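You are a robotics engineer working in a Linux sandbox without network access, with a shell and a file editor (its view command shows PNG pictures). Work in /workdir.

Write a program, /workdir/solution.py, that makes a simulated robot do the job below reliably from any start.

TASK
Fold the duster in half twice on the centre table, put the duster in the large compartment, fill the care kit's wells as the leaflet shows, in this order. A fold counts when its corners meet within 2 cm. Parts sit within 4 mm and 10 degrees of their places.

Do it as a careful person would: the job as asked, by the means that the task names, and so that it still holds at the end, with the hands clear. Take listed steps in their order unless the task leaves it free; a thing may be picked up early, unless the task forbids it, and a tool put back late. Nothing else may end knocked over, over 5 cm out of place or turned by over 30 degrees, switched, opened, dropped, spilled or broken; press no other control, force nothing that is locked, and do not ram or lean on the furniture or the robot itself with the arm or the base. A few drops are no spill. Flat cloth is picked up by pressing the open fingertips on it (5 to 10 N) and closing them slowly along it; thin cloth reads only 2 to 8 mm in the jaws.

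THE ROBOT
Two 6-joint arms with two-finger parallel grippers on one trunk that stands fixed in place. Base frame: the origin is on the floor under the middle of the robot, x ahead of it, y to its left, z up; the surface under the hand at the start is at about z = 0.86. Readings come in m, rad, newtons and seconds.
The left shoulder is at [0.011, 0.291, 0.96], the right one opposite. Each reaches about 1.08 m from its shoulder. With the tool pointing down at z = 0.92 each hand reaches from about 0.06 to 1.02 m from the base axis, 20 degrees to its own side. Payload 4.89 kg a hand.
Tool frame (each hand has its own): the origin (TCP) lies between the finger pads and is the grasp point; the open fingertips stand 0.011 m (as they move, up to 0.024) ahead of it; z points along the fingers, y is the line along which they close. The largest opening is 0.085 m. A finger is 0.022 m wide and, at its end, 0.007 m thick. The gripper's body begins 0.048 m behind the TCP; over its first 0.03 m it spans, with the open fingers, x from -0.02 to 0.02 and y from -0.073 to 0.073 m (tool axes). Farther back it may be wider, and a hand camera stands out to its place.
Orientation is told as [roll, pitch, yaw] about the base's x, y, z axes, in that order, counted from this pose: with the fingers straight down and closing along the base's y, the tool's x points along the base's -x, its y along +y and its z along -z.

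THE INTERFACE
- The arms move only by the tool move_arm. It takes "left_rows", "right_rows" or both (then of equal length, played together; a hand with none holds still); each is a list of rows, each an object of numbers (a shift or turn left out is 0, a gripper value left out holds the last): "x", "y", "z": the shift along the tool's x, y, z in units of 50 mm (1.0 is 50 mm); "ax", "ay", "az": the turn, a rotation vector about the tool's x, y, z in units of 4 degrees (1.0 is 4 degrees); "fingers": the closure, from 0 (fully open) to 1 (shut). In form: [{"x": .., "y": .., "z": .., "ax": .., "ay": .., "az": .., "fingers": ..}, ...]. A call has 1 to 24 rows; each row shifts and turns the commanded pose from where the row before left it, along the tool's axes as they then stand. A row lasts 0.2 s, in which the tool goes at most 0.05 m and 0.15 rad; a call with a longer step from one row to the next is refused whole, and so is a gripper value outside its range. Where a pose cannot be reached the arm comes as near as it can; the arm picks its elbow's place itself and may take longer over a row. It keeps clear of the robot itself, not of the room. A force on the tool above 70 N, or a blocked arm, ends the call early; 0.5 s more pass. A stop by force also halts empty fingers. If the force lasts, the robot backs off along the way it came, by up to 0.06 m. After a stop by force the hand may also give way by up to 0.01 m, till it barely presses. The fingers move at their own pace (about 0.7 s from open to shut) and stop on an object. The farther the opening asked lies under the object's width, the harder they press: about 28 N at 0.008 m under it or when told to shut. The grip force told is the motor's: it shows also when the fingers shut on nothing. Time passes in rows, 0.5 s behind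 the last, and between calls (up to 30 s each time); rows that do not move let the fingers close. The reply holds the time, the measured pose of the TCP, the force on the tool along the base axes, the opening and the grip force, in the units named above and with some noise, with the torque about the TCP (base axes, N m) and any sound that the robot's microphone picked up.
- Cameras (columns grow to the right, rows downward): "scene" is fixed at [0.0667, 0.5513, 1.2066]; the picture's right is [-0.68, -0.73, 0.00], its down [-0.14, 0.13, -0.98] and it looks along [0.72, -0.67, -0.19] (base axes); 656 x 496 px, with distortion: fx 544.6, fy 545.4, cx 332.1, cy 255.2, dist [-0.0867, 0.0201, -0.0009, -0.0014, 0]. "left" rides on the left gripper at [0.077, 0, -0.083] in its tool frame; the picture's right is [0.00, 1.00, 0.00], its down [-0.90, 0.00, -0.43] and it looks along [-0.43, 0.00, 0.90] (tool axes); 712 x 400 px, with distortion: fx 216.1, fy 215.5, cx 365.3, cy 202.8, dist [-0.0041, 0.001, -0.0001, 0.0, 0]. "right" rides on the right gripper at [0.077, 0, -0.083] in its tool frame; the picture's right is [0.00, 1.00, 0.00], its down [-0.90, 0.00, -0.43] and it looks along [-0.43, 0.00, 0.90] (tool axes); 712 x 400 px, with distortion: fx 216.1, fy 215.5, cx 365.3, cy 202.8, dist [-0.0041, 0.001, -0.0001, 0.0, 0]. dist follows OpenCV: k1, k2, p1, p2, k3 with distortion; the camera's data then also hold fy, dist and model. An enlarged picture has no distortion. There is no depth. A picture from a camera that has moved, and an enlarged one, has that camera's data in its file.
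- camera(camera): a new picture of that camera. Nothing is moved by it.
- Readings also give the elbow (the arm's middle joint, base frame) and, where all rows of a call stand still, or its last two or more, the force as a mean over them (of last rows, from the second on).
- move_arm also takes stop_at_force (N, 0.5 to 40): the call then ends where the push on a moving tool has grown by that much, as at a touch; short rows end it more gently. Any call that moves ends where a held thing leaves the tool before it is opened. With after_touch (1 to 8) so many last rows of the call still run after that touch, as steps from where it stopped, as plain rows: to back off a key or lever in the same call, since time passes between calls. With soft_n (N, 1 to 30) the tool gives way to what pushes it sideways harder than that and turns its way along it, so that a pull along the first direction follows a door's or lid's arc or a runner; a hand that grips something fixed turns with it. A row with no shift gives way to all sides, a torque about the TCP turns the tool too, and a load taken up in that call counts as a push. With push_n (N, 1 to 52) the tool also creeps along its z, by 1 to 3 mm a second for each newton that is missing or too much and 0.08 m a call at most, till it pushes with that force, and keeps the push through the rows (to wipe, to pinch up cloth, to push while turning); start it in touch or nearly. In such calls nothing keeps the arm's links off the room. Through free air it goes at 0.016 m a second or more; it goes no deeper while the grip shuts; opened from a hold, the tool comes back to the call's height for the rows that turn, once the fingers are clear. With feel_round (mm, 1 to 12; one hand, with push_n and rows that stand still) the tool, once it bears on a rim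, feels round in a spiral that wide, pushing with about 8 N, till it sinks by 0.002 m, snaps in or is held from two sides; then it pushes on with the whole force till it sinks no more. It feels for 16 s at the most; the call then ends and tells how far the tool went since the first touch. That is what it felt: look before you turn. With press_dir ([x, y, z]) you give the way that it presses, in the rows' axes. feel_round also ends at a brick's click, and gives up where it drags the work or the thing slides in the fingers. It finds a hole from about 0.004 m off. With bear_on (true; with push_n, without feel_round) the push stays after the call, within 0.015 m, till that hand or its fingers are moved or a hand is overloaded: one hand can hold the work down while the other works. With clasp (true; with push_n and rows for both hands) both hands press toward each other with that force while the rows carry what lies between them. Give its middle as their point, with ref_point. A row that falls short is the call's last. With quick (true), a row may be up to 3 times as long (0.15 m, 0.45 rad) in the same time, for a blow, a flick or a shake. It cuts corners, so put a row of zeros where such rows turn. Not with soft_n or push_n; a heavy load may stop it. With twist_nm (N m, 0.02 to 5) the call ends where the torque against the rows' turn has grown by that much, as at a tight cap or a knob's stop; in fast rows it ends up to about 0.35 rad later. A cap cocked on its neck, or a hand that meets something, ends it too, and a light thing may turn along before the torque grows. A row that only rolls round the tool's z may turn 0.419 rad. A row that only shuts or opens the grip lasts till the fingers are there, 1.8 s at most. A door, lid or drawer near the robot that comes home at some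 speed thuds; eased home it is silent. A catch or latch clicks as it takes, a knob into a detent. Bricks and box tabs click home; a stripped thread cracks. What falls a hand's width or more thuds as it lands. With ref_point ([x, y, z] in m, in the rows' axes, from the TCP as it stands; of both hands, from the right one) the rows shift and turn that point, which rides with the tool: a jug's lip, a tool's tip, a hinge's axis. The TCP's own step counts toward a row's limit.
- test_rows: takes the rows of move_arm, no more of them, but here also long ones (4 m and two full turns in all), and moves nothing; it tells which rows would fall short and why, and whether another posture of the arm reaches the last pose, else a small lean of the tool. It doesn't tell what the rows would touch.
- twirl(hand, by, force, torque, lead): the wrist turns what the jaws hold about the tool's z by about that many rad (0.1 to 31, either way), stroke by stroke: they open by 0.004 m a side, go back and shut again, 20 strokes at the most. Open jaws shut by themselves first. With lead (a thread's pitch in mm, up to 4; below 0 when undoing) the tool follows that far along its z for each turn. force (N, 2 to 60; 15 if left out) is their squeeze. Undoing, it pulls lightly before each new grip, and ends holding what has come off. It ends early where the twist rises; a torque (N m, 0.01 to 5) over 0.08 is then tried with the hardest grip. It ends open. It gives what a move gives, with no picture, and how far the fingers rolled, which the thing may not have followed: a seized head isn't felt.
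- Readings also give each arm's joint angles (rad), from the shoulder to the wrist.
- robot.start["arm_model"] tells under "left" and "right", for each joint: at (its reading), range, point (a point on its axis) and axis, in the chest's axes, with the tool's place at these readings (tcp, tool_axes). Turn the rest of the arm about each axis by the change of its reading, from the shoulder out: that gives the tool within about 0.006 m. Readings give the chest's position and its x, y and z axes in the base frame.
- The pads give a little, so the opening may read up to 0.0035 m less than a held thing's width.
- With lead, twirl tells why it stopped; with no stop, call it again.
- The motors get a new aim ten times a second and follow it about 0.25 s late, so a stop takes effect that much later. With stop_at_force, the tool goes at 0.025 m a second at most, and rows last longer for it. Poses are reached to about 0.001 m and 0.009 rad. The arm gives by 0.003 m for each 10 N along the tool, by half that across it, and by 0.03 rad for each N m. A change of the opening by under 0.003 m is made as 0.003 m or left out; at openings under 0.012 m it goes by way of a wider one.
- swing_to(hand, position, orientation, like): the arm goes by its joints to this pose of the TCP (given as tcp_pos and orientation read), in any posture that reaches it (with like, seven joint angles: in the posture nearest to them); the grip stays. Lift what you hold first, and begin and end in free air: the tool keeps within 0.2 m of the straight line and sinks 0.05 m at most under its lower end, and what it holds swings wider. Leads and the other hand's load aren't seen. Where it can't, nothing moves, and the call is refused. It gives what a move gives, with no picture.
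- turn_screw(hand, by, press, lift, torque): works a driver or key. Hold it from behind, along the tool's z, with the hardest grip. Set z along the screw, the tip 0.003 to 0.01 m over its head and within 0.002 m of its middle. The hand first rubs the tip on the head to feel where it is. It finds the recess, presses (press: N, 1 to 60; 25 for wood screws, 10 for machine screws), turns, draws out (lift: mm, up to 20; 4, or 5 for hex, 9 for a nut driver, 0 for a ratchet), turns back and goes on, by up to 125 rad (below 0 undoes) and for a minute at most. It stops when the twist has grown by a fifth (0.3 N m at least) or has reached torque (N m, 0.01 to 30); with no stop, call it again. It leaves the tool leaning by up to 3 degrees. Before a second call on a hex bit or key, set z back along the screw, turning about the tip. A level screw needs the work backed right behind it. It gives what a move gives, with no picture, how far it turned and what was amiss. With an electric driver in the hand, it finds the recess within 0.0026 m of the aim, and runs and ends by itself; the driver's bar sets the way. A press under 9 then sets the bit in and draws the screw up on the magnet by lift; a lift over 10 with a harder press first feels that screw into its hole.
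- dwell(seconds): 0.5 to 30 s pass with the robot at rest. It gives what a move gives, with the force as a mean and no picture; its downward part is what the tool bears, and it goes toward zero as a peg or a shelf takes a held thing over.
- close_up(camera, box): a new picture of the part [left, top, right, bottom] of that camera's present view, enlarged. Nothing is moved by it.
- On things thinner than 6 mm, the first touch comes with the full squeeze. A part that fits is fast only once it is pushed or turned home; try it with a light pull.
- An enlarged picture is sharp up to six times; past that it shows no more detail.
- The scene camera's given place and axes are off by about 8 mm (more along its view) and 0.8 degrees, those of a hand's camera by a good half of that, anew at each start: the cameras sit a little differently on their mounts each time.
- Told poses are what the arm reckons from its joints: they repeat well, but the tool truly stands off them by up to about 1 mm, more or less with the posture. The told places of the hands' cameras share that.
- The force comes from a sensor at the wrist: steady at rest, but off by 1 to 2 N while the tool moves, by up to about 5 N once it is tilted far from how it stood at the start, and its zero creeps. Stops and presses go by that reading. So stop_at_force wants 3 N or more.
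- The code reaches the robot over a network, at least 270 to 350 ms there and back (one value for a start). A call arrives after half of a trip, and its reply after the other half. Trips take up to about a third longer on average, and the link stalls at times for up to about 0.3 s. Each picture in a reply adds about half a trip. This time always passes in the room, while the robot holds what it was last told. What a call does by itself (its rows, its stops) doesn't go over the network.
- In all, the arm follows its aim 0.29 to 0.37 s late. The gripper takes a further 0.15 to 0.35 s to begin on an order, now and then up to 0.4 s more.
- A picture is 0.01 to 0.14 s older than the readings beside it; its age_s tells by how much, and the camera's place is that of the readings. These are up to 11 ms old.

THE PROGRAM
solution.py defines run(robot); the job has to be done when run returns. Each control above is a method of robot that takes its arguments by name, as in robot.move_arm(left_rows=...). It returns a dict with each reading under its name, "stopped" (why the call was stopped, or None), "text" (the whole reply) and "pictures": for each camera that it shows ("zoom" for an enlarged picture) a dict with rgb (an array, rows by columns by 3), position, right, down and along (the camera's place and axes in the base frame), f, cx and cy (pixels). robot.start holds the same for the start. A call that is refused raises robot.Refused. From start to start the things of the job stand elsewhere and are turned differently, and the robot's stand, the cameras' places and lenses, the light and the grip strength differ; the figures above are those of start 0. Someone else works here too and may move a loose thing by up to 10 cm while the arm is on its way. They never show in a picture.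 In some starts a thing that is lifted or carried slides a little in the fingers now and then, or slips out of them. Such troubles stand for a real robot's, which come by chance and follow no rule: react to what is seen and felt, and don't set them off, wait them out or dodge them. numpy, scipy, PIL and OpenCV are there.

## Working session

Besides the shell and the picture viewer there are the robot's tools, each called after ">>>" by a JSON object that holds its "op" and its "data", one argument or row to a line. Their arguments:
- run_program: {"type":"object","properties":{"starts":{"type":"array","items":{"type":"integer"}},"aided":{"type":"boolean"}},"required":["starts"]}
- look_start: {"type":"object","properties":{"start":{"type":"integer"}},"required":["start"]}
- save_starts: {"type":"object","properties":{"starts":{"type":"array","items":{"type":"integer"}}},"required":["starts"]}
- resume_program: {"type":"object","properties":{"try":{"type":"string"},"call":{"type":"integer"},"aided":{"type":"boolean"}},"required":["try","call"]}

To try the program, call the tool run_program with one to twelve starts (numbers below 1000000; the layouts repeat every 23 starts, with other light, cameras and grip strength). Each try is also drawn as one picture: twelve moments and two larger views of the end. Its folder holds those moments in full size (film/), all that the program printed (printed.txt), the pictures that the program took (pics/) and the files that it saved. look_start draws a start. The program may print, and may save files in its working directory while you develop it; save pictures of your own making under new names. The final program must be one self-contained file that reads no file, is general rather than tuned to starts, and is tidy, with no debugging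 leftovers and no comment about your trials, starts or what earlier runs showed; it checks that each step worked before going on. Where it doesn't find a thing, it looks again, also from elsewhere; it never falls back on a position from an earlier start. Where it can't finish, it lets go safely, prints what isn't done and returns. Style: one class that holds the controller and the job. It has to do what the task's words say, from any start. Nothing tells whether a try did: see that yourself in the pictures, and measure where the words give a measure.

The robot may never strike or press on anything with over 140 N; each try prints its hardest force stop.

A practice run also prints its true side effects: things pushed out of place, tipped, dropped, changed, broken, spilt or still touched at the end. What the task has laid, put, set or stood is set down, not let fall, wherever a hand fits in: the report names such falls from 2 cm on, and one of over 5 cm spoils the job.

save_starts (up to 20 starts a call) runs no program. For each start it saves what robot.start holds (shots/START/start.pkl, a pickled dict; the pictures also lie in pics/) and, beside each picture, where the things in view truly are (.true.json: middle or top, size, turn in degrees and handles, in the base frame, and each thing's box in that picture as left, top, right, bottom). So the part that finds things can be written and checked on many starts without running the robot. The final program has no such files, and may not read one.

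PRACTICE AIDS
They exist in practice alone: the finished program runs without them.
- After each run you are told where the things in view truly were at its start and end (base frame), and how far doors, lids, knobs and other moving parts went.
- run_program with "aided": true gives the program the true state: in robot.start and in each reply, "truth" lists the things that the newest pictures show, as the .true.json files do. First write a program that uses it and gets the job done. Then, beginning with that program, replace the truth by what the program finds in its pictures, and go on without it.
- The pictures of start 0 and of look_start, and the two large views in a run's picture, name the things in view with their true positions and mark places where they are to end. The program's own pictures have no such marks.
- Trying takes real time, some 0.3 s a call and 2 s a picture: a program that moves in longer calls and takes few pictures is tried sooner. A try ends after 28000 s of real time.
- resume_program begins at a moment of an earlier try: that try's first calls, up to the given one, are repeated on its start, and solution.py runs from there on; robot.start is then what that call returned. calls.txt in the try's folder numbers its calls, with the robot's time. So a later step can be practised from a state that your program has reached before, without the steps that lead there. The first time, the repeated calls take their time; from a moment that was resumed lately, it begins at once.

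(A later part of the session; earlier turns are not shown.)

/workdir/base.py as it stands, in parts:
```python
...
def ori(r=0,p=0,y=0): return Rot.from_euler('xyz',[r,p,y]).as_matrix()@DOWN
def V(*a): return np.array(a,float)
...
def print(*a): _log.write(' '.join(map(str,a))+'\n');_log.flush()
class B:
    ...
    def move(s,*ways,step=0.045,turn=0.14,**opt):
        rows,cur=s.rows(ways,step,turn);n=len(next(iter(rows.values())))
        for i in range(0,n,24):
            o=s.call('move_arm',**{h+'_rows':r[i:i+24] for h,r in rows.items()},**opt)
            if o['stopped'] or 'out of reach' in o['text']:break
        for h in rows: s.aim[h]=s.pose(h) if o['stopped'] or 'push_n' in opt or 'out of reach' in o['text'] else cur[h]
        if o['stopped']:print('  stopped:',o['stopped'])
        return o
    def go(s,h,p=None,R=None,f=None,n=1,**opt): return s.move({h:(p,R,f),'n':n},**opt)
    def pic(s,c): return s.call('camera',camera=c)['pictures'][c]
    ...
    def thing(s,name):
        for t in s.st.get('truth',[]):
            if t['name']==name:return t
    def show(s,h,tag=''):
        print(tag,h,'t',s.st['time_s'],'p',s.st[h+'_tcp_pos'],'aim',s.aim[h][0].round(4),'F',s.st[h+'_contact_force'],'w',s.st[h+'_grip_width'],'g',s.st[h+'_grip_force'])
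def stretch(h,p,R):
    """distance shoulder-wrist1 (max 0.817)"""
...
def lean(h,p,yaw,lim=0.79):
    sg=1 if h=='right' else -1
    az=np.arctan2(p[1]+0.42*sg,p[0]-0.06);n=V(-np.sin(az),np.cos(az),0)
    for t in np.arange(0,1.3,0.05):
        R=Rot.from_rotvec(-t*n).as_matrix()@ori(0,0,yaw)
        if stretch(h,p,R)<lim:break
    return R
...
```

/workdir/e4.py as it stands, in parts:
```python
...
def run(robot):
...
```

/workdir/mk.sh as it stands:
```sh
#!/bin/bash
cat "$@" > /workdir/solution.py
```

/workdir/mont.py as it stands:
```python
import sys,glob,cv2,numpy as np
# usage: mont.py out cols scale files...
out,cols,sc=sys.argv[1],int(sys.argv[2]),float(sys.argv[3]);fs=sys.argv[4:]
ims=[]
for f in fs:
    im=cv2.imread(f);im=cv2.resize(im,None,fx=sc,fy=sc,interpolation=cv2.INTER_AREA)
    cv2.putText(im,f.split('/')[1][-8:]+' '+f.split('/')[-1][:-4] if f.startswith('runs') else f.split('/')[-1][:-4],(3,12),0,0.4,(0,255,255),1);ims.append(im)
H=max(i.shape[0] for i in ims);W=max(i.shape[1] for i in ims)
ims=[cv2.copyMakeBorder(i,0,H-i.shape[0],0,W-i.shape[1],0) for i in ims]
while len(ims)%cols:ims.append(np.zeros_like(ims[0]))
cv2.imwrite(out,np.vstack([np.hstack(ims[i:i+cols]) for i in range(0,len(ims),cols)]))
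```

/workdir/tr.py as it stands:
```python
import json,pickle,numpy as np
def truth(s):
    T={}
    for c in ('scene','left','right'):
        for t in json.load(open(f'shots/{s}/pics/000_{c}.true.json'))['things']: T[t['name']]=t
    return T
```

>>> {"op": "run_program", "data": {
  "starts": [0,3,10,11],
  "aided": true
}}

```text
start 0: the program ran to its end; ended at 104 s after 44 calls; force stops 0; side effects: none; picture: runs/007_start0/film.png
truly, at the start (base frame, m): duster middle [0.785, 0.208, 0.88], its own corners [[0.81, 0.099, 0.861], [0.827, 0.204, 0.861], [0.791, 0.311, 0.861], [0.749, 0.122, 0.868]], 21% lying open; centre table top [1.015, 0.1, 0.86], turned 90.0 degrees; large compartment top [0.779, -0.161, 0.875], turned -90.0 degrees; polish bottle middle [0.607, -0.033, 0.92], turned 64.0 degrees; fret oil bottle middle [0.626, -0.224, 0.911], turned 81.0 degrees; dusting brush middle [0.584, -0.189, 0.896], turned 15.0 degrees; guitar slide middle [0.687, 0.051, 0.872], turned 0.0 degrees; bridge pin tube middle [0.629, -0.179, 0.895], turned 129.0 degrees; lube stick middle [0.574, -0.296, 0.869], turned 86.0 degrees; pick tin middle [0.633, -0.353, 0.887], turned -90.0 degrees; wax pot middle [0.606, -0.437, 0.888], turned -54.0 degrees; packing work board middle [0.745, -0.22, 0.865], turned -90.0 degrees; care kit case middle [0.779, -0.22, 0.883], turned -90.0 degrees
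truly, at the end (base frame, m): duster middle [0.636, 0.273, 0.869], its own corners [[0.631, 0.184, 0.867], [0.686, 0.182, 0.869], [0.792, 0.346, 0.861], [0.618, 0.409, 0.862]], 41% lying open; centre table top [1.015, 0.1, 0.86], turned 90.0 degrees; large compartment top [0.779, -0.161, 0.875], turned -90.0 degrees; polish bottle middle [0.607, -0.033, 0.92], turned 64.0 degrees; fret oil bottle middle [0.626, -0.224, 0.911], turned 81.0 degrees; dusting brush middle [0.584, -0.189, 0.896], turned 15.0 degrees; guitar slide middle [0.687, 0.051, 0.872], turned 0.0 degrees; bridge pin tube middle [0.629, -0.179, 0.895], turned 129.0 degrees; lube stick middle [0.574, -0.296, 0.869], turned 86.0 degrees; pick tin middle [0.633, -0.353, 0.887], turned -90.0 degrees; wax pot middle [0.606, -0.437, 0.888], turned -54.0 degrees; gummed tape dispenser lever middle [0.891, 0.592, 1.072], turned to -0.0 degrees (shut 0.0, open 40.0); packing work board middle [0.745, -0.22, 0.865], turned -90.0 degrees; care kit case middle [0.779, -0.22, 0.883], turned -90.0 degrees; gummed tape dispenser middle [0.828, 0.66, 0.951], turned -180.0 degrees
truly, parts that move: gummed tape dispenser lever turns from 0 (shut) to 40 (open) degrees: -0 at the start, -0 to -0 on the way, -0 at the end; guitar g tuning peg turns from -360 (shut) to 360 (open) degrees: 0 at the start, 0 to 0 on the way, 0 at the end; guitar high e tuning peg turns from -360 (shut) to 360 (open) degrees: 0 at the start, 0 to 0 on the way, 0 at the end; guitar b tuning peg turns from -360 (shut) to 360 (open) degrees: 0 at the start, 0 to 0 on the way, 0 at the end

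start 3: the program ran to its end; ended at 103 s after 44 calls; force stops 1, the hardest at 83 N; side effects: none; picture: runs/007_start3/film.png
truly, at the start (base frame, m): duster middle [0.721, 0.187, 0.88], its own corners [[0.745, 0.075, 0.861], [0.758, 0.176, 0.861], [0.703, 0.295, 0.861], [0.69, 0.108, 0.866]], 20% lying open; centre table top [1.015, 0.1, 0.86], turned 90.0 degrees; large compartment top [0.779, -0.161, 0.875], turned -90.0 degrees; polish bottle middle [0.634, -0.091, 0.92], turned -128.0 degrees; fret oil bottle middle [0.583, -0.156, 0.901], turned -32.0 degrees; dusting brush middle [0.648, -0.257, 0.906], turned 173.0 degrees; guitar slide middle [0.689, -0.01, 0.899], turned 139.0 degrees; bridge pin tube middle [0.615, -0.371, 0.895], turned -116.0 degrees; lube stick middle [0.71, -0.454, 0.883], turned -13.0 degrees; pick tin middle [0.628, -0.308, 0.887], turned 108.0 degrees; wax pot middle [0.556, -0.406, 0.875], turned -93.0 degrees; packing work board middle [0.745, -0.22, 0.865], turned -90.0 degrees; care kit case middle [0.779, -0.22, 0.883], turned -90.0 degrees
truly, at the end (base frame, m): duster middle [0.684, 0.448, 0.873], its own corners [[0.779, 0.404, 0.862], [0.721, 0.413, 0.862], [0.553, 0.478, 0.863], [0.763, 0.49, 0.865]], 28% lying open; centre table top [1.015, 0.1, 0.86], turned 90.0 degrees; large compartment top [0.779, -0.161, 0.875], turned -90.0 degrees; polish bottle middle [0.634, -0.091, 0.92], turned -128.0 degrees; fret oil bottle middle [0.583, -0.156, 0.901], turned -32.0 degrees; dusting brush middle [0.648, -0.257, 0.906], turned 173.0 degrees; guitar slide middle [0.689, -0.01, 0.899], turned 139.0 degrees; bridge pin tube middle [0.615, -0.371, 0.895], turned -116.0 degrees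; lube stick middle [0.71, -0.454, 0.883], turned -13.0 degrees; pick tin middle [0.628, -0.308, 0.887], turned 108.0 degrees; wax pot middle [0.556, -0.406, 0.875], turned -93.0 degrees; gummed tape dispenser lever middle [0.891, 0.592, 1.072], turned to -0.0 degrees (shut 0.0, open 40.0); packing work board middle [0.745, -0.22, 0.865], turned -90.0 degrees; care kit case middle [0.779, -0.22, 0.883], turned -90.0 degrees; gummed tape dispenser middle [0.829, 0.66, 0.951], turned -180.0 degrees
truly, parts that move: gummed tape dispenser lever turns from 0 (shut) to 40 (open) degrees: -0 at the start, -0 to -0 on the way, -0 at the end

start 10: the program ran to its end; ended at 99 s after 44 calls; force stops 0; side effects: none; picture: runs/007_start10/film.png
truly, at the start (base frame, m): duster middle [0.768, 0.151, 0.88], its own corners [[0.771, 0.037, 0.861], [0.812, 0.13, 0.861], [0.779, 0.263, 0.861], [0.719, 0.065, 0.87]], 23% lying open; centre table top [1.015, 0.0, 0.86], turned 90.0 degrees; large compartment top [0.779, -0.261, 0.875], turned -90.0 degrees; polish bottle middle [0.65, -0.117, 0.92], turned 81.0 degrees; fret oil bottle middle [0.618, -0.353, 0.911], turned 161.0 degrees; dusting brush middle [0.633, -0.239, 0.906], turned -90.0 degrees; guitar slide middle [0.729, -0.122, 0.899], turned -103.0 degrees; bridge pin tube middle [0.585, -0.266, 0.885], turned 97.0 degrees; lube stick middle [0.602, -0.426, 0.893], turned 23.0 degrees; pick tin middle [0.707, -0.53, 0.887], turned 145.0 degrees; wax pot middle [0.636, -0.577, 0.875], turned 6.0 degrees; packing work board middle [0.745, -0.32, 0.865], turned -90.0 degrees; care kit case middle [0.779, -0.32, 0.883], turned -90.0 degrees
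truly, at the end (base frame, m): duster middle [0.693, 0.184, 0.867], its own corners [[0.609, 0.087, 0.892], [0.599, 0.298, 0.871], [0.859, 0.297, 0.861], [0.702, 0.121, 0.861]], 64% lying open; centre table top [1.015, 0.0, 0.86], turned 90.0 degrees; large compartment top [0.779, -0.261, 0.875], turned -90.0 degrees; polish bottle middle [0.65, -0.117, 0.92], turned 81.0 degrees; fret oil bottle middle [0.618, -0.353, 0.911], turned 161.0 degrees; dusting brush middle [0.633, -0.239, 0.906], turned -90.0 degrees; guitar slide middle [0.729, -0.122, 0.899], turned -103.0 degrees; bridge pin tube middle [0.585, -0.266, 0.885], turned 97.0 degrees; lube stick middle [0.602, -0.426, 0.893], turned 23.0 degrees; pick tin middle [0.707, -0.53, 0.887], turned 145.0 degrees; wax pot middle [0.636, -0.577, 0.875], turned 6.0 degrees; gummed tape dispenser lever middle [0.891, 0.492, 1.072], turned to -0.0 degrees (shut 0.0, open 40.0); packing work board middle [0.745, -0.32, 0.865], turned -90.0 degrees; care kit case middle [0.779, -0.32, 0.883], turned -90.0 degrees; gummed tape dispenser middle [0.828, 0.56, 0.951], turned -180.0 degrees
truly, parts that move: gummed tape dispenser lever turns from 0 (shut) to 40 (open) degrees: -0 at the start, -0 to -0 on the way, -0 at the end; guitar high e tuning peg turns from -360 (shut) to 360 (open) degrees: 0 at the start, 0 to 0 on the way, 0 at the end; guitar g tuning peg turns from -360 (shut) to 360 (open) degrees: 0 at the start, 0 to 0 on the way, 0 at the end

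start 11: the program ran to its end; ended at 99 s after 44 calls; force stops 0; side effects: none; picture: runs/007_start11/film.png
truly, at the start (base frame, m): duster middle [0.774, 0.129, 0.88], its own corners [[0.857, 0.042, 0.861], [0.834, 0.152, 0.861], [0.751, 0.226, 0.861], [0.748, 0.028, 0.875]], 24% lying open; centre table top [1.065, 0.0, 0.86], turned 90.0 degrees; large compartment top [0.829, -0.261, 0.875], turned -90.0 degrees; polish bottle middle [0.756, -0.116, 0.92], turned 59.0 degrees; fret oil bottle middle [0.653, -0.127, 0.911], turned 9.0 degrees; dusting brush middle [0.688, -0.175, 0.906], turned -85.0 degrees; guitar slide middle [0.648, -0.28, 0.899], turned 91.0 degrees; bridge pin tube middle [0.687, -0.334, 0.895], turned 147.0 degrees; lube stick middle [0.759, -0.517, 0.893], turned -149.0 degrees; pick tin middle [0.677, -0.48, 0.887], turned -171.0 degrees; wax pot middle [0.696, -0.541, 0.888], turned 132.0 degrees; packing work board middle [0.795, -0.32, 0.865], turned -90.0 degrees; care kit case middle [0.829, -0.32, 0.883], turned -90.0 degrees
truly, at the end (base frame, m): duster middle [0.767, 0.202, 0.862], its own corners [[0.612, 0.065, 0.861], [0.861, 0.081, 0.861], [0.926, 0.339, 0.861], [0.643, 0.337, 0.871]], 91% lying open; centre table top [1.065, 0.0, 0.86], turned 90.0 degrees; large compartment top [0.829, -0.261, 0.875], turned -90.0 degrees; polish bottle middle [0.756, -0.116, 0.92], turned 59.0 degrees; fret oil bottle middle [0.653, -0.127, 0.911], turned 9.0 degrees; dusting brush middle [0.688, -0.175, 0.906], turned -85.0 degrees; guitar slide middle [0.648, -0.28, 0.899], turned 91.0 degrees; bridge pin tube middle [0.687, -0.334, 0.895], turned 147.0 degrees; lube stick middle [0.759,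 -0.517, 0.893], turned -149.0 degrees; pick tin middle [0.677, -0.48, 0.887], turned -171.0 degrees; wax pot middle [0.696, -0.541, 0.888], turned 132.0 degrees; gummed tape dispenser lever middle [0.941, 0.492, 1.072], turned to -0.0 degrees (shut 0.0, open 40.0); gummed tape dispenser middle [0.878, 0.56, 0.951], turned -180.0 degrees; packing work board middle [0.795, -0.32, 0.865], turned -90.0 degrees; care kit case middle [0.829, -0.32, 0.883], turned -90.0 degrees
truly, parts that move: gummed tape dispenser lever turns from 0 (shut) to 40 (open) degrees: -0 at the start, -0 to -0 on the way, -0 at the end; guitar g tuning peg turns from -360 (shut) to 360 (open) degrees: 0 at the start, 0 to 0 on the way, 0 at the end; guitar b tuning peg turns from -360 (shut) to 360 (open) degrees: 0 at the start, 0 to 0 on the way, 0 at the end
```

```bash
cd /workdir; for d in runs/007*; do echo $d; cut -c1-230 $d/log.txt; done
```

```text
runs/007_start0
  t 2.7 open 0.21 [[0.81, 0.099, 0.861], [0.827, 0.204, 0.861], [0.791, 0.311, 0.861], [0.749, 0.122, 0.868]]
shut left t 18.3 p [0.784, 0.2583, 0.9163] aim [0.7845 0.2573 0.92  ] F [-0.1, 0.1, -0.8] w 0.0024 g 27.6
  t 22.9 open 0.11 [[0.691, 0.191, 0.887], [0.626, 0.175, 1.057], [0.723, 0.17, 1.191], [0.592, 0.15, 1.071]]
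lowest 0 0.353
  t 30.9 open 0.34 [[0.677, 0.196, 0.861], [0.701, 0.301, 0.888], [0.893, 0.377, 0.878], [0.687, 0.346, 0.876]]
shut right t 49.2 p [0.6847, 0.2061, 0.9127] aim [0.6857 0.2058 0.9164] F [-0.5, 0.3, -0.1] w 0.002 g 27.5
   # move_arm ["stopped in row 14 (left hand): the force on the tool changed by as much as was asked; the commanded pose now lies on the row's line, as far along as the tool got"]
  stopped: stopped in row 14 (left hand): the force on the tool changed by as much as was asked; the commanded pose now lies on the row's line, as far along as the tool got
stretch left t 57.7 p [0.809, 0.4247, 1.1607] aim [0.809  0.4247 1.1607] F [0.2, -1.5, -0.3] w 0.0024 g 27.6
stretch right t 57.7 p [0.8079, 0.1515, 1.1614] aim [0.8079 0.1515 1.1614] F [-0.6, 1.4, 0.3] w 0.002 g 28.3
span 0.27320311125607627 0.32799999999999996
  t 57.7 open 0.2 [[0.831, 0.169, 1.104], [0.802, 0.245, 1.161], [0.873, 0.437, 1.13], [0.805, 0.352, 1.01]]
  t 68.4 open 0.32 [[0.624, 0.135, 0.861], [0.58, 0.229, 0.868], [0.653, 0.465, 0.891], [0.715, 0.342, 0.862]]
adjacent 3
shut left t 80.0 p [0.7057, 0.3349, 0.9117] aim [0.7058 0.3351 0.9152] F [-0.4, 0.1, -0.8] w 0.0024 g 27.6
   # move_arm ["stopped in row 15 (left hand): the force on the tool changed by as much as was asked; the commanded pose now lies on the row's line, as far along as the tool got"]
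  stopped: stopped in row 15 (left hand): the force on the tool changed by as much as was asked; the commanded pose now lies on the row's line, as far along as the tool got
stretch left t 89.2 p [0.8337, 0.4123, 1.1962] aim [0.8337 0.4123 1.1962] F [-0.4, -2.6, -1.0] w 0.0024 g 27.8
stretch right t 89.2 p [0.833, 0.17, 1.2] aim [0.833 0.17  1.2  ] F [-0.6, 0.6, 0.4] w 0.002 g 28.1
span 0.24233080695611112 0.25
  t 89.2 open 0.16 [[0.878, 0.186, 1.151], [0.845, 0.181, 1.035], [0.829, 0.341, 0.928], [0.836, 0.413, 1.173]]
  t 103.8 open 0.41 [[0.631, 0.184, 0.867], [0.686, 0.182, 0.869], [0.792, 0.346, 0.861], [0.618, 0.409, 0.862]]
runs/007_start10
  t 2.5 open 0.23 [[0.771, 0.037, 0.861], [0.812, 0.13, 0.861], [0.779, 0.263, 0.861], [0.719, 0.065, 0.87]]
shut left t 18.5 p [0.7677, 0.2011, 0.9167] aim [0.7683 0.2011 0.9202] F [0.1, 0.0, -0.3] w 0.0027 g 5.1
  t 23.2 open 0.09 [[0.639, 0.078, 0.883], [0.665, 0.021, 0.994], [0.702, 0.046, 1.176], [0.649, 0.057, 1.052]]
lowest 0 0.357
  t 31.5 open 0.35 [[0.625, 0.057, 0.861], [0.745, 0.14, 0.861], [0.898, 0.243, 0.861], [0.794, 0.144, 0.888]]
shut right t 44.1 p [0.6327, 0.0659, 0.9119] aim [0.6341 0.0663 0.9157] F [0.3, 0.5, 0.5] w 0.002 g 33.0
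   # move_arm ["stopped in row 13 (left hand): the force on the tool changed by as much as was asked; the commanded pose now lies on the row's line, as far along as the tool got"]
  stopped: stopped in row 13 (left hand): the force on the tool changed by as much as was asked; the commanded pose now lies on the row's line, as far along as the tool got
stretch left t 52.7 p [0.8099, 0.3837, 1.1623] aim [0.8099 0.3837 1.1623] F [0.0, -2.9, 0.1] w 0.0027 g 5.1
stretch right t 52.7 p [0.8087, 0.052, 1.1611] aim [0.8087 0.052  1.1611] F [0.9, 3.4, -0.4] w 0.002 g 32.7
span 0.33170434124382514 0.33199999999999996
  t 52.7 open 0.21 [[0.815, 0.056, 1.137], [0.795, 0.192, 0.922], [0.884, 0.364, 1.068], [0.849, 0.3, 1.044]]
  t 63.3 open 0.56 [[0.617, 0.047, 0.87], [0.805, 0.172, 0.861], [0.693, 0.413, 0.861], [0.731, 0.27, 0.864]]
adjacent 1
shut left t 75.1 p [0.7962, 0.1755, 0.9121] aim [0.7959 0.1761 0.9155] F [-0.7, -0.4, -0.3] w 0.0024 g 32.9
   # move_arm ["stopped in row 10 (left hand): the force on the tool changed by as much as was asked; the commanded pose now lies on the row's line, as far along as the tool got"]
  stopped: stopped in row 10 (left hand): the force on the tool changed by as much as was asked; the commanded pose now lies on the row's line, as far along as the tool got
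stretch left t 84.2 p [0.8354, 0.3058, 1.1964] aim [0.8354 0.3058 1.1964] F [0.0, -1.3, 0.2] w 0.0024 g 32.7
stretch right t 84.2 p [0.8335, 0.0695, 1.2005] aim [0.8335 0.0695 1.2005] F [1.0, 2.0, -1.0] w 0.002 g 32.5
span 0.23634320383713173 0.25
  t 84.2 open 0.18 [[0.844, 0.076, 1.178], [0.836, 0.305, 1.172], [0.862, 0.324, 0.92], [0.771, 0.182, 0.974]]
  t 98.0 open 0.64 [[0.609, 0.087, 0.892], [0.599, 0.298, 0.871], [0.859, 0.297, 0.861], [0.702, 0.121, 0.861]]
runs/007_start11
  t 2.5 open 0.24 [[0.857, 0.042, 0.861], [0.834, 0.152, 0.861], [0.751, 0.226, 0.861], [0.748, 0.028, 0.875]]
shut left t 14.4 p [0.7739, 0.1782, 0.9151] aim [0.7744 0.1779 0.9179] F [0.0, 0.3, -0.3] w 0.002 g 44.0
  t 19.1 open 0.09 [[0.717, 0.079, 0.908], [0.787, 0.075, 1.148], [0.721, 0.101, 1.224], [0.675, 0.157, 0.957]]
lowest 0 0.33199999999999996
  t 28.2 open 0.32 [[0.765, 0.053, 0.865], [0.905, 0.242, 0.861], [0.888, 0.343, 0.904], [0.686, 0.179, 0.861]]
shut right t 41.4 p [0.7706, 0.0638, 0.9114] aim [0.7711 0.0641 0.9158] F [0.6, -0.5, -0.7] w 0.0017 g 43.9
   # move_arm ["stopped in row 17 (left hand): the force on the tool changed by as much as was asked; the commanded pose now lies on the row's line, as far along as the tool got"]
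  stopped: stopped in row 17 (left hand): the force on the tool changed by as much as was asked; the commanded pose now lies on the row's line, as far along as the tool got
stretch left t 51.0 p [0.8578, 0.3565, 1.1624] aim [0.8578 0.3565 1.1624] F [-0.3, -2.5, -0.5] w 0.002 g 44.0
stretch right t 51.0 p [0.8603, 0.0523, 1.1595] aim [0.8603 0.0523 1.1595] F [0.6, 1.3, 1.4] w 0.0017 g 44.6
span 0.3042240950352223 0.30699999999999994
  t 51.0 open 0.23 [[0.873, 0.055, 1.153], [0.888, 0.303, 1.074], [0.884, 0.399, 1.114], [0.884, 0.213, 0.912]]
  t 61.9 open 0.6 [[0.677, 0.048, 0.883], [0.749, 0.272, 0.863], [0.659, 0.416, 0.861], [0.876, 0.217, 0.861]]
adjacent 3
shut left t 73.8 p [0.865, 0.2181, 0.9121] aim [0.8653 0.2178 0.9156] F [-0.5, 0.2, -1.0] w 0.0017 g 43.7
   # move_arm ["stopped in row 9 (right hand): the force on the tool changed by as much as was asked; the commanded pose now lies on the row's line, as far along as the tool got"]
  stopped: stopped in row 9 (right hand): the force on the tool changed by as much as was asked; the commanded pose now lies on the row's line, as far along as the tool got
stretch left t 83.1 p [0.8838, 0.3339, 1.1963] aim [0.8838 0.3339 1.1963] F [0.2, -2.0, 0.0] w 0.0017 g 43.3
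stretch right t 83.1 p [0.8831, 0.0689, 1.1999] aim [0.8831 0.0689 1.1999] F [1.0, 1.0, 1.9] w 0.0017 g 43.7
span 0.2650253761434931 0.25
  t 83.1 open 0.15 [[0.897, 0.072, 1.196], [0.853, 0.086, 0.912], [0.907, 0.358, 0.913], [0.887, 0.333, 1.172]]
  t 98.0 open 0.91 [[0.612, 0.065, 0.861], [0.861, 0.081, 0.861], [0.926, 0.339, 0.861], [0.643, 0.337, 0.871]]
runs/007_start3
  t 2.7 open 0.2 [[0.745, 0.075, 0.861], [0.758, 0.176, 0.861], [0.703, 0.295, 0.861], [0.69, 0.108, 0.866]]
shut left t 14.7 p [0.7205, 0.2367, 0.9156] aim [0.7209 0.2368 0.9185] F [-0.1, 0.1, 0.5] w 0.0019 g 27.7
  t 19.2 open 0.11 [[0.621, 0.206, 0.907], [0.632, 0.256, 0.985], [0.629, 0.251, 1.18], [0.669, 0.189, 1.033]]
lowest 0 0.33299999999999996
  t 27.6 open 0.32 [[0.628, 0.195, 0.861], [0.691, 0.337, 0.861], [0.796, 0.453, 0.863], [0.731, 0.259, 0.867]]
shut right t 39.6 p [0.6363, 0.2032, 0.9115] aim [0.6367 0.204  0.9154] F [-0.3, -0.1, -0.5] w 0.0016 g 25.9
   # move_arm ['stopped in row 7 (right hand): the held thing left the tool; the commanded pose is now the measured one']
  stopped: stopped in row 7 (right hand): the held thing left the tool; the commanded pose is now the measured one
stretch left t 50.3 p [0.8089, 0.4922, 1.1645] aim [0.809  0.4931 1.165 ] F [0.2, -0.7, 0.2] w 0.0019 g 27.5
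stretch right t 50.3 p [0.8095, 0.1491, 1.1647] aim [0.809 0.149 1.165] F [-1.2, 0.0, -0.2] w 0.0 g 15.8
span 0.34310058291993617 0.30799999999999994
  t 50.3 open 0.13 [[0.781, 0.41, 0.861], [0.711, 0.472, 0.933], [0.727, 0.526, 1.128], [0.766, 0.491, 0.955]]
  t 62.8 open 0.27 [[0.779, 0.406, 0.865], [0.722, 0.413, 0.862], [0.554, 0.48, 0.862], [0.763, 0.492, 0.863]]
adjacent 3
   # move_arm ['stopped in row 10 (left hand): the force on the tool passed its limit at 83 N (the readings are from after the stop); the commanded pose is now the measured one']
  stopped: stopped in row 10 (left hand): the force on the tool passed its limit at 83 N (the readings are from after the stop); the commanded pose is now the measured one
shut left t 76.2 p [0.7532, 0.4639, 1.0048] aim [0.753  0.4641 1.0045] F [-0.4, 0.2, -0.6] w 0.0 g 22.5
stretch left t 87.2 p [0.8349, 0.4889, 1.2004] aim [0.834 0.489 1.2  ] F [-0.5, 0.0, 0.8] w 0.0 g 22.6
stretch right t 87.2 p [0.8346, 0.1684, 1.1995] aim [0.834 0.169 1.2  ] F [-1.3, -0.6, 0.2] w 0.0 g 15.9
span 0.3205014040530868 0.25
  t 87.2 open 0.27 [[0.779, 0.406, 0.865], [0.722, 0.413, 0.862], [0.554, 0.48, 0.862], [0.763, 0.492, 0.863]]
  t 102.7 open 0.28 [[0.779, 0.404, 0.862], [0.721, 0.413, 0.862], [0.553, 0.478, 0.863], [0.763, 0.49, 0.865]]
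```

```bash
cd /workdir; cat > pl.py <<'E'
# top-view rectification of chosen pictures: pl.py out run... ; picks pictures where camera is high
import sys,glob,json,cv2,numpy as np
def top(f,cx,cy,res=0.0016,half=0.28,z=0.86):
    c=json.load(open(f[:-4]+'.json'));im=cv2.imread(f);n=int(2*half/res)
    v,u=np.mgrid[0:n,0:n];P=np.stack([cx+half-v*res,cy+half-u*res,np.full(u.shape,z)],-1)-c['position']
    d=P@np.array(c['along']);return cv2.remap(im,(c['cx']+c['f']*(P@np.array(c['right']))/d).astype('f4'),(c['cy']+c.get('fy',c['f'])*(P@np.array(c['down']))/d).astype('f4'),cv2.INTER_CUBIC)
E
python3 - <<'E'
from pl import *
from tr import truth
rows=[]
for s in (0,10,11):
    c=truth(s)['large compartment']['top'];d=f'runs/007_start{s}/pics/'
    L=[f for f in sorted(glob.glob(d+'*left.png'))[1:] if json.load(open(f[:-4]+'.json'))['position'][2]>1.15]
    R=sorted(glob.glob(d+'*right.png'))
    rows.append(np.hstack([top(f,c[0]-0.02,c[1]+0.45) for f in [L[0],R[1],L[1],L[2]]]))
cv2.imwrite('v/m.png',np.vstack(rows))
E
```

```text
(no output)
```

View /workdir/v/m.png

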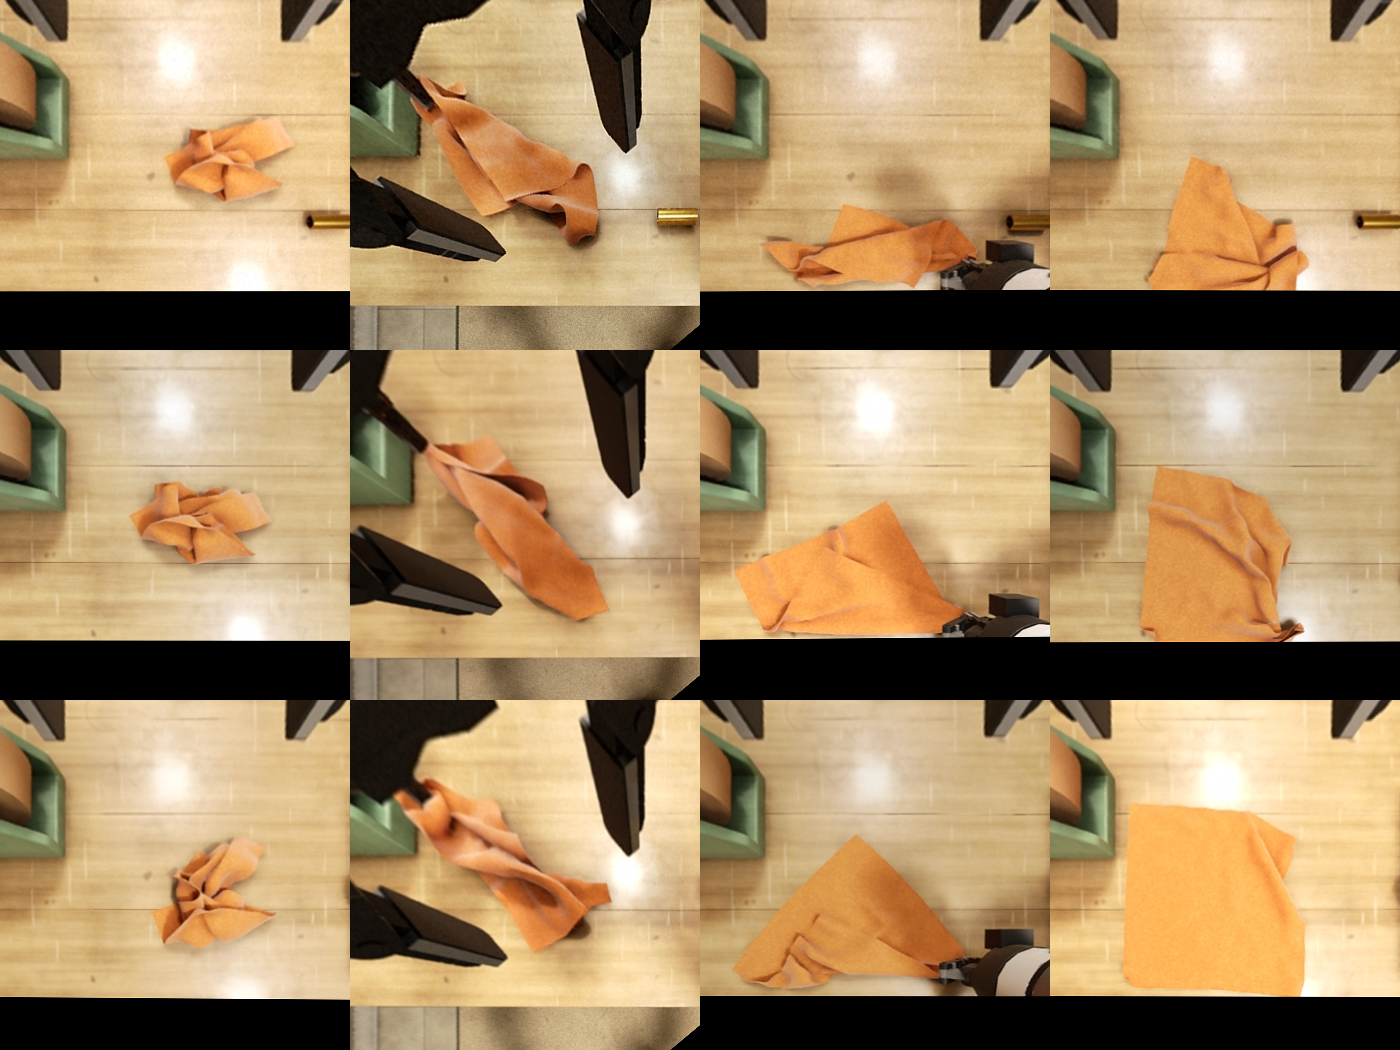

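```bash
cd /workdir
cat > e5.py <<'E'
def unit(d):d=np.array(d,float);d[2]=0;return d/np.linalg.norm(d)
def wrap(y,about=0):return (y-about+np.pi/2)%np.pi-np.pi/2+about
class Lab(B):
    def du(s,h='left'):
        s.pic(h);d=s.thing('duster');print('  t',s.st['time_s'],'open',d['lies_open'],d['own_corners']);return np.array(d['own_corners']),V(*d['centre'])
    def look(s):
        p=V(0.76,s.c[1]+0.45,1.17);s.go('left',p,lean('left',p,0),0);return s.du()
    def pinch(s,H,c,d,inset=0.012,f=0.45):
        yaw=wrap(np.arctan2(d[1],d[0])+np.pi/2,0.3 if H=='right' else 0)
        p=c+inset*d;R=lean(H,V(p[0],p[1],0.93),yaw,0.80)
        s.move({H:(V(p[0],p[1],0.95),lean(H,V(p[0],p[1],0.98),yaw,0.80),f)},{H:(V(p[0],p[1],0.893),R)})
        s.go(H,n=5,push_n=7);s.go(H,f=(f,1),n=8,push_n=7);s.go(H,s.aim[H][0]+V(0,0,0.02),n=3);s.show(H,'shut');s.du(H);return yaw
    def fold(s,a,b,inset,over,h):
        d=unit(b-a);yaw=s.pinch('left',a,d,inset);w=np.linalg.norm((b-a)[:2]);ways=[]
        p0=a+inset*d;p1=b+over*d
        for t in np.linspace(0,np.pi,9)[1:]:
            p=p0+(p1-p0)*(1-np.cos(t))/2;p[2]=0.895+h*w*np.sin(t);ways.append({'left':(p,lean('left',p,yaw,0.8))})
        s.move(*ways,step=0.025);s.du()
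        s.go('left',f=0.7,n=3);s.du();s.go('left',s.aim['left'][0]+V(0,0,0.06),n=3)
def run(robot):
    s=Lab(robot);s.c=V(0.829,-0.261,0.875)
    cs,m=s.look()
    d=unit(V(1,-1,0));s.pinch('left',cs[1],-d);s.go('left',V(0.905,0.048,0.895),step=0.015);s.go('left',f=0.7,n=3);s.go('left',s.aim['left'][0]+V(0,0,0.06),n=3)
    cs,m=s.look()
    s.fold((cs[0]+cs[3])/2,(cs[1]+cs[2])/2,0.012,-0.005,0.36)
    cs,m=s.look()
    e=unit(cs[3]-cs[2]+cs[0]-cs[1]) if 0 else V(-1,0,0)
    s.fold(cs[2]+0.055*e,cs[1]+0.055*e,0.012,-0.005,0.36)
    cs,m=s.look()
E
./mk.sh base.py e5.py
```

```text
(no output)
```

>>> {"op": "resume_program", "data": {
  "try": "007_start11",
  "call": 44,
  "aided": true
}}

```text
start 11: the program ran to its end; ended at 180 s after 36 calls; force stops 1, the hardest at 70 N; side effects: none; picture: runs/008_start11/film.png
truly, at the start (base frame, m): duster middle [0.774, 0.129, 0.88], its own corners [[0.857, 0.042, 0.861], [0.834, 0.152, 0.861], [0.751, 0.226, 0.861], [0.748, 0.028, 0.875]], 24% lying open; centre table top [1.065, 0.0, 0.86], turned 90.0 degrees; large compartment top [0.829, -0.261, 0.875], turned -90.0 degrees; polish bottle middle [0.756, -0.116, 0.92], turned 59.0 degrees; fret oil bottle middle [0.653, -0.127, 0.911], turned 9.0 degrees; dusting brush middle [0.688, -0.175, 0.906], turned -85.0 degrees; guitar slide middle [0.648, -0.28, 0.899], turned 91.0 degrees; bridge pin tube middle [0.687, -0.334, 0.895], turned 147.0 degrees; lube stick middle [0.759, -0.517, 0.893], turned -149.0 degrees; pick tin middle [0.677, -0.48, 0.887], turned -171.0 degrees; wax pot middle [0.696, -0.541, 0.888], turned 132.0 degrees; packing work board middle [0.795, -0.32, 0.865], turned -90.0 degrees; care kit case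 middle [0.829, -0.32, 0.883], turned -90.0 degrees
truly, at the end (base frame, m): duster middle [0.856, 0.184, 0.866], its own corners [[0.824, 0.141, 0.864], [0.905, 0.034, 0.861], [0.923, 0.327, 0.861], [0.831, 0.213, 0.874]], 43% lying open; centre table top [1.065, 0.0, 0.86], turned 90.0 degrees; large compartment top [0.829, -0.261, 0.875], turned -90.0 degrees; polish bottle middle [0.756, -0.116, 0.92], turned 59.0 degrees; fret oil bottle middle [0.653, -0.127, 0.911], turned 9.0 degrees; dusting brush middle [0.688, -0.175, 0.906], turned -85.0 degrees; guitar slide middle [0.648, -0.28, 0.899], turned 91.0 degrees; bridge pin tube middle [0.687, -0.334, 0.895], turned 147.0 degrees; lube stick middle [0.759, -0.517, 0.893], turned -149.0 degrees; pick tin middle [0.677, -0.48, 0.887], turned -171.0 degrees; wax pot middle [0.696, -0.541, 0.888], turned 132.0 degrees; gummed tape dispenser lever middle [0.941, 0.492, 1.072], turned to -0.0 degrees (shut 0.0, open 40.0); packing work board middle [0.795, -0.32, 0.865], turned -90.0 degrees; gummed tape dispenser middle [0.879, 0.56, 0.951], turned 180.0 degrees; care kit case middle [0.829, -0.32, 0.883], turned -90.0 degrees
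truly, parts that move: gummed tape dispenser lever turns from 0 (shut) to 40 (open) degrees: -0 at the start, -0 to -0 on the way, -0 at the end; guitar g tuning peg turns from -360 (shut) to 360 (open) degrees: 0 at the start, 0 to 0 on the way, 0 at the end; guitar high e tuning peg turns from -360 (shut) to 360 (open) degrees: 0 at the start, 0 to 0 on the way, 0 at the end
```

```bash
cd /workdir; d=$(ls -d runs/* | tail -1); echo $d; cut -c1-200 $d/log.txt; ls $d/pics/*.png | tail -12 | xargs python3 mont.py v/m.png 3 0.7
```

```text
runs/008_start11
  t 100.5 open 0.91 [[0.612, 0.065, 0.861], [0.861, 0.081, 0.861], [0.926, 0.339, 0.861], [0.643, 0.337, 0.871]]
shut left t 115.9 p [0.8527, 0.089, 0.9011] aim [0.8527 0.0894 0.9058] F [0.1, 0.3, -0.3] w 0.0076 g 16.6
  t 115.9 open 0.91 [[0.621, 0.056, 0.861], [0.852, 0.083, 0.907], [0.93, 0.336, 0.861], [0.647, 0.331, 0.871]]
   # move_arm ['left hand out of reach, approached as far as the arm can: row 5 (row 5: joint 3 at its end (1 is at the shoulder); short by 0.015 m and 0.0 rad)']
   # move_arm ['left hand out of reach, approached as far as the arm can: row 1 (row 1: joint 3 at its end (1 is at the shoulder); short by 0.009 m and 0.0 rad)']
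  t 124.2 open 0.99 [[0.628, 0.048, 0.861], [0.922, 0.035, 0.861], [0.935, 0.332, 0.861], [0.651, 0.324, 0.871]]
shut left t 141.7 p [0.6522, 0.1865, 0.9018] aim [0.6529 0.186  0.9053] F [0.0, 0.6, -0.8] w 0.002 g 44.1
  t 141.7 open 0.95 [[0.611, 0.057, 0.861], [0.907, 0.035, 0.861], [0.923, 0.327, 0.861], [0.639, 0.319, 0.87]]
  t 147.1 open 0.42 [[0.824, 0.141, 0.863], [0.904, 0.034, 0.861], [0.923, 0.327, 0.861], [0.831, 0.213, 0.874]]
  t 149.8 open 0.43 [[0.825, 0.141, 0.864], [0.904, 0.034, 0.861], [0.923, 0.327, 0.861], [0.831, 0.213, 0.874]]
  t 155.3 open 0.43 [[0.825, 0.141, 0.864], [0.904, 0.034, 0.861], [0.923, 0.327, 0.861], [0.831, 0.213, 0.874]]
   # move_arm ['stopped in row 9 (left hand): the force on the tool passed its limit at 70 N (the readings are from after the stop); the commanded pose is now the measured one']
  stopped: stopped in row 9 (left hand): the force on the tool passed its limit at 70 N (the readings are from after the stop); the commanded pose is now the measured one
shut left t 166.5 p [0.8623, 0.3115, 0.9501] aim [0.8624 0.3101 0.9526] F [0.3, 0.1, -1.2] w 0.0 g 35.4
  t 166.5 open 0.43 [[0.825, 0.141, 0.864], [0.904, 0.034, 0.861], [0.923, 0.327, 0.861], [0.831, 0.213, 0.874]]
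  t 171.9 open 0.43 [[0.825, 0.141, 0.864], [0.904, 0.034, 0.861], [0.923, 0.327, 0.861], [0.831, 0.213, 0.874]]
  t 174.7 open 0.43 [[0.825, 0.141, 0.864], [0.905, 0.034, 0.861], [0.923, 0.327, 0.861], [0.831, 0.213, 0.874]]
  t 179.3 open 0.43 [[0.824, 0.141, 0.864], [0.905, 0.034, 0.861], [0.923, 0.327, 0.861], [0.831, 0.213, 0.874]]
```

View /workdir/v/m.png

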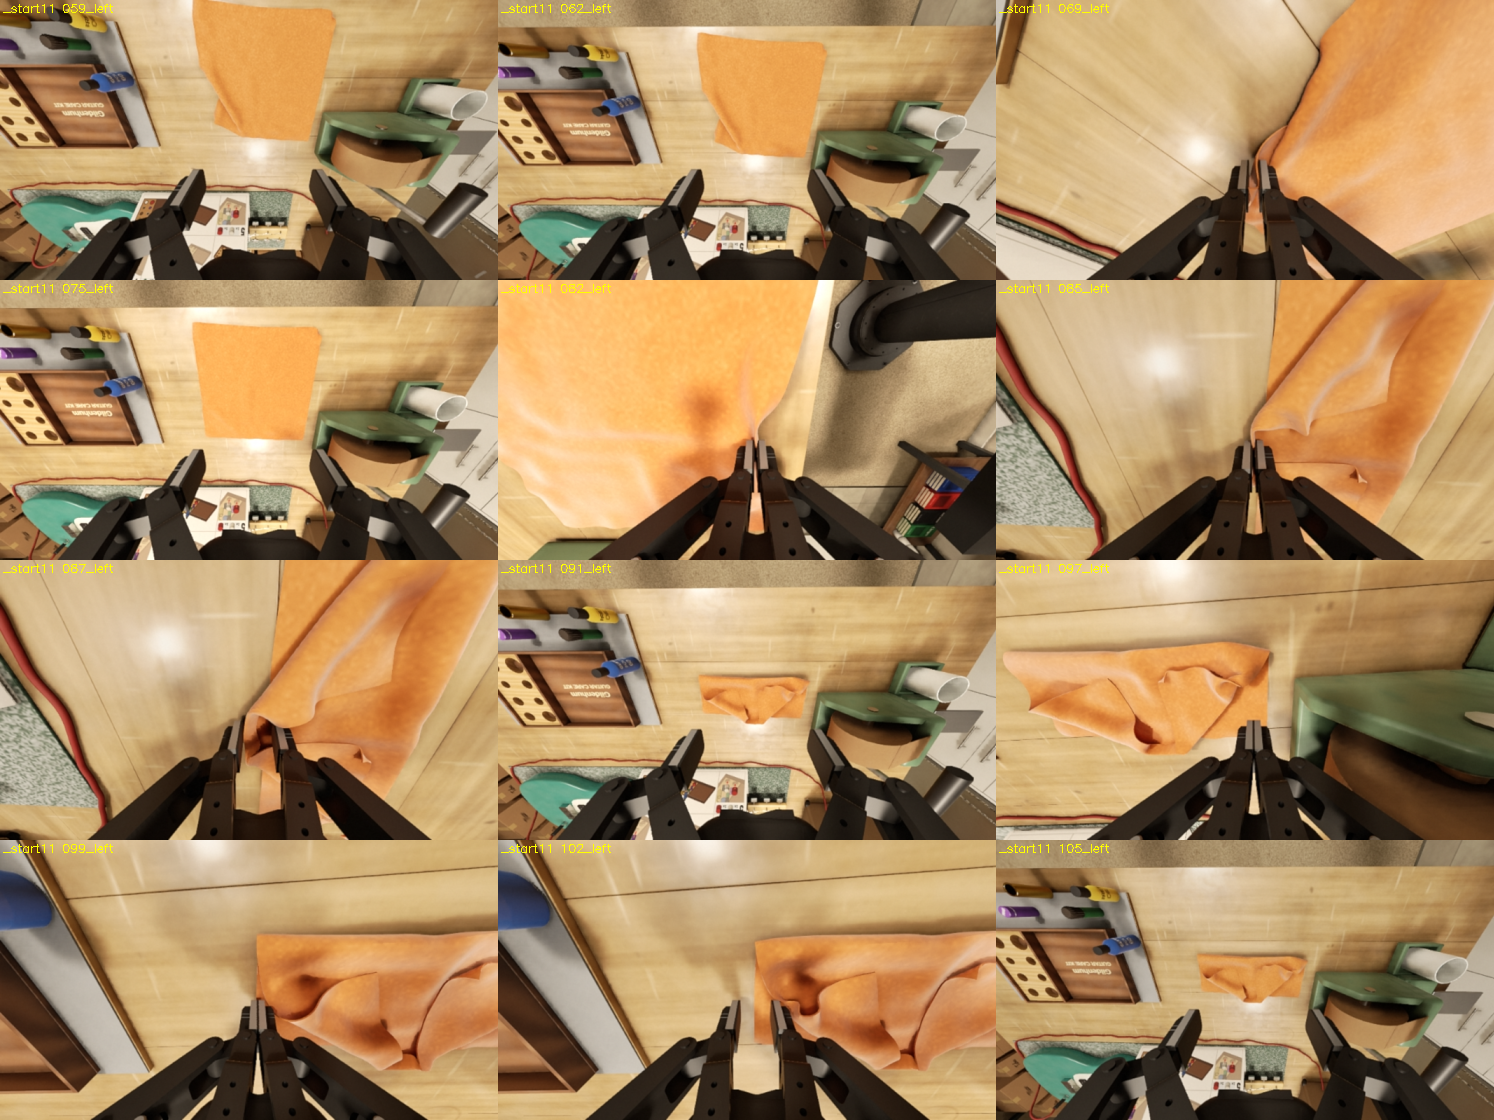

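```bash
cd /workdir
head -14 runs/008_start11/calls.txt | tail -3; tail -36 runs/008_start11/calls.txt | head -20 | tr '\n' ';'
cat > e6.py <<'E'
def unit(d):d=np.array(d,float);d[2]=0;return d/np.linalg.norm(d)
Z=V(0,0,1);HH=('right','left')
class Lab(B):
    def du(s,tag='',h=None):
        if h:s.pic(h)
        d=s.thing('duster');print(tag,'t',s.st['time_s'],'open',d['lies_open'],d['own_corners'],'| R',s.st['right_tcp_pos'],s.st['right_grip_width'],'L',s.st['left_tcp_pos'],s.st['left_grip_width']);return np.array(d['own_corners'])
    def look(s):
        s.go('right',V(0.55,-0.2,1.15),ori(0,0,1.0),0)
        p=V(0.72,s.c[1]+0.45,1.17);s.go('left',p,lean('left',p,0),0);return s.du('look','left')
    def two(s,pr,pl,f=None,n=1):
        e=unit(pl-pr);az=np.arctan2(e[1],e[0]);ax=np.cross(Z,e);w={'n':n}
        for h,p,sg in(('right',pr,1),('left',pl,-1)):
            R=ori(0,0,az if h=='right' else az-np.pi)
            for t in np.arange(s.splay,1.2,0.05):
                R1=Rot.from_rotvec(-sg*s.splay*ax).as_matrix()@R
                a=np.arctan2(p[1]+0.42*sg,p[0]-0.06);R1=Rot.from_rotvec(-(t-s.splay)*V(-np.sin(a),np.cos(a),0)).as_matrix()@R1
                if stretch(h,p,R1)<0.80:break
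            w[h]=(p,R1,f)
        return w
    def pinch(s,pr,pl,f):
        z=lambda p,h:V(p[0],p[1],h)
        s.move(s.two(z(pr,1.0),z(pl,1.0),f),s.two(z(pr,0.893),z(pl,0.893)))
        s.move({'left':(None,None),'right':(None,None),'n':5},push_n=7);s.du('pressed')
        s.move({'left':(None,None,(f,1)),'right':(None,None,(f,1)),'n':6},push_n=7);s.du('shut')
        s.move(s.two(z(pr,0.92),z(pl,0.92)));s.du('lifted','left');s.pic('right')
    def layfold(s,r0,e,w,d,idx,inset):
        L=0.265;z=lambda p,h:V(p[0],p[1],0.885+h)
        two=lambda sx,h,**k:s.two(z(r0+sx*d,h),z(r0+sx*d+w*e,h),**k)
        pr,pl=s.aim['right'][0],s.aim['left'][0]
        s.move(s.two(z(pr,0.3),z(pl,0.3)),two(-0.02,0.3),two(-0.02,0.27,n=4),step=0.035);s.du('hang','scene')
        s.move(two(0.18,0.10),step=0.02);cs=s.du('half','left');s.pic('right')
        a,b=cs[idx[0]],cs[idx[1]];e=unit(b-a);d=np.cross(e,Z)*np.sign(np.cross(e,Z)@d);r0=(a+b)/2-e*w/2
        s.move(two(0.13,0.125),two(0.07,0.10),two(0.03,0.055),two(inset,0.012),step=0.02);s.du('down','left');s.pic('right')
        s.move(two(inset,0.012,f=0.7,n=3));s.du('open','left');s.pic('right');s.move(two(inset,0.08,n=3))
def run(robot):
    s=Lab(robot);s.c=V(0.829,-0.261,0.875);s.splay=0.0
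    cs=s.look();e=unit(cs[3]-cs[0]);d=np.cross(e,Z)
    pr,pl=cs[0]+0.014*e+0.012*d,cs[3]-0.014*e+0.012*d
    s.pinch(pr,pl,0.58);e=unit(V(0.5,1,0))
    s.layfold(V(0.66,0.06,0),e,np.linalg.norm((pr-pl)[:2]),np.cross(e,Z),(1,2),0.012)
    cs=s.look();s.splay=0.3
    a=(cs[0]+cs[1])/2;g=unit(cs[3]+cs[2]-cs[0]-cs[1]);e=np.cross(Z,g)
    pl=a-0.018*e+0.014*g;pr=a-0.125*e+0.014*g
    s.pinch(pr,pl,0.5);e=unit(V(0,1,0))
    s.layfold(V(0.66,0.08,0),e,0.107,np.cross(e,Z),(2,2),0.012) if 0 else None
    s.move(s.two(V(0.70,0.08,1.19),V(0.70,0.187,1.19)),step=0.035);s.du('hang','scene')
    s.move(s.two(V(0.65,0.08,1.16),V(0.65,0.187,1.16)),s.two(V(0.85,0.08,0.985),V(0.85,0.187,0.985)),step=0.02);cs=s.du('half','left');s.pic('right')
    a=(cs[2]+cs[3])/2;two=lambda sx,h,**k:s.two(V(a[0]+sx,a[1]-0.125,0.885+h),V(a[0]+sx,a[1]-0.018,0.885+h),**k)
    s.move(two(0.13,0.125),two(0.07,0.10),two(0.03,0.055),two(0.012,0.016),step=0.02);s.du('down','left');s.pic('right')
    s.move(two(0.012,0.016,f=0.7,n=3));s.move(two(0.012,0.08,n=3));s.look()
E
./mk.sh base.py e6.py
```

```text
12 28.2 s move_arm
13 28.6 s camera
14 32.8 s move_arm
45 100.5 s move_arm;46 100.9 s camera;47 104.5 s move_arm;48 106.5 s move_arm;49 114.3 s move_arm;50 115.9 s move_arm;51 116.3 s camera;52 118.4 s move_arm;53 120.4 s move_arm;54 121.5 s move_arm;55 124.2 s move_arm;56 124.6 s camera;57 128.6 s move_arm;58 130.5 s move_arm;59 139.5 s move_arm;60 141.7 s move_arm;61 142.1 s camera;62 147.1 s move_arm;63 147.5 s camera;64 149.8 s move_arm;
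```

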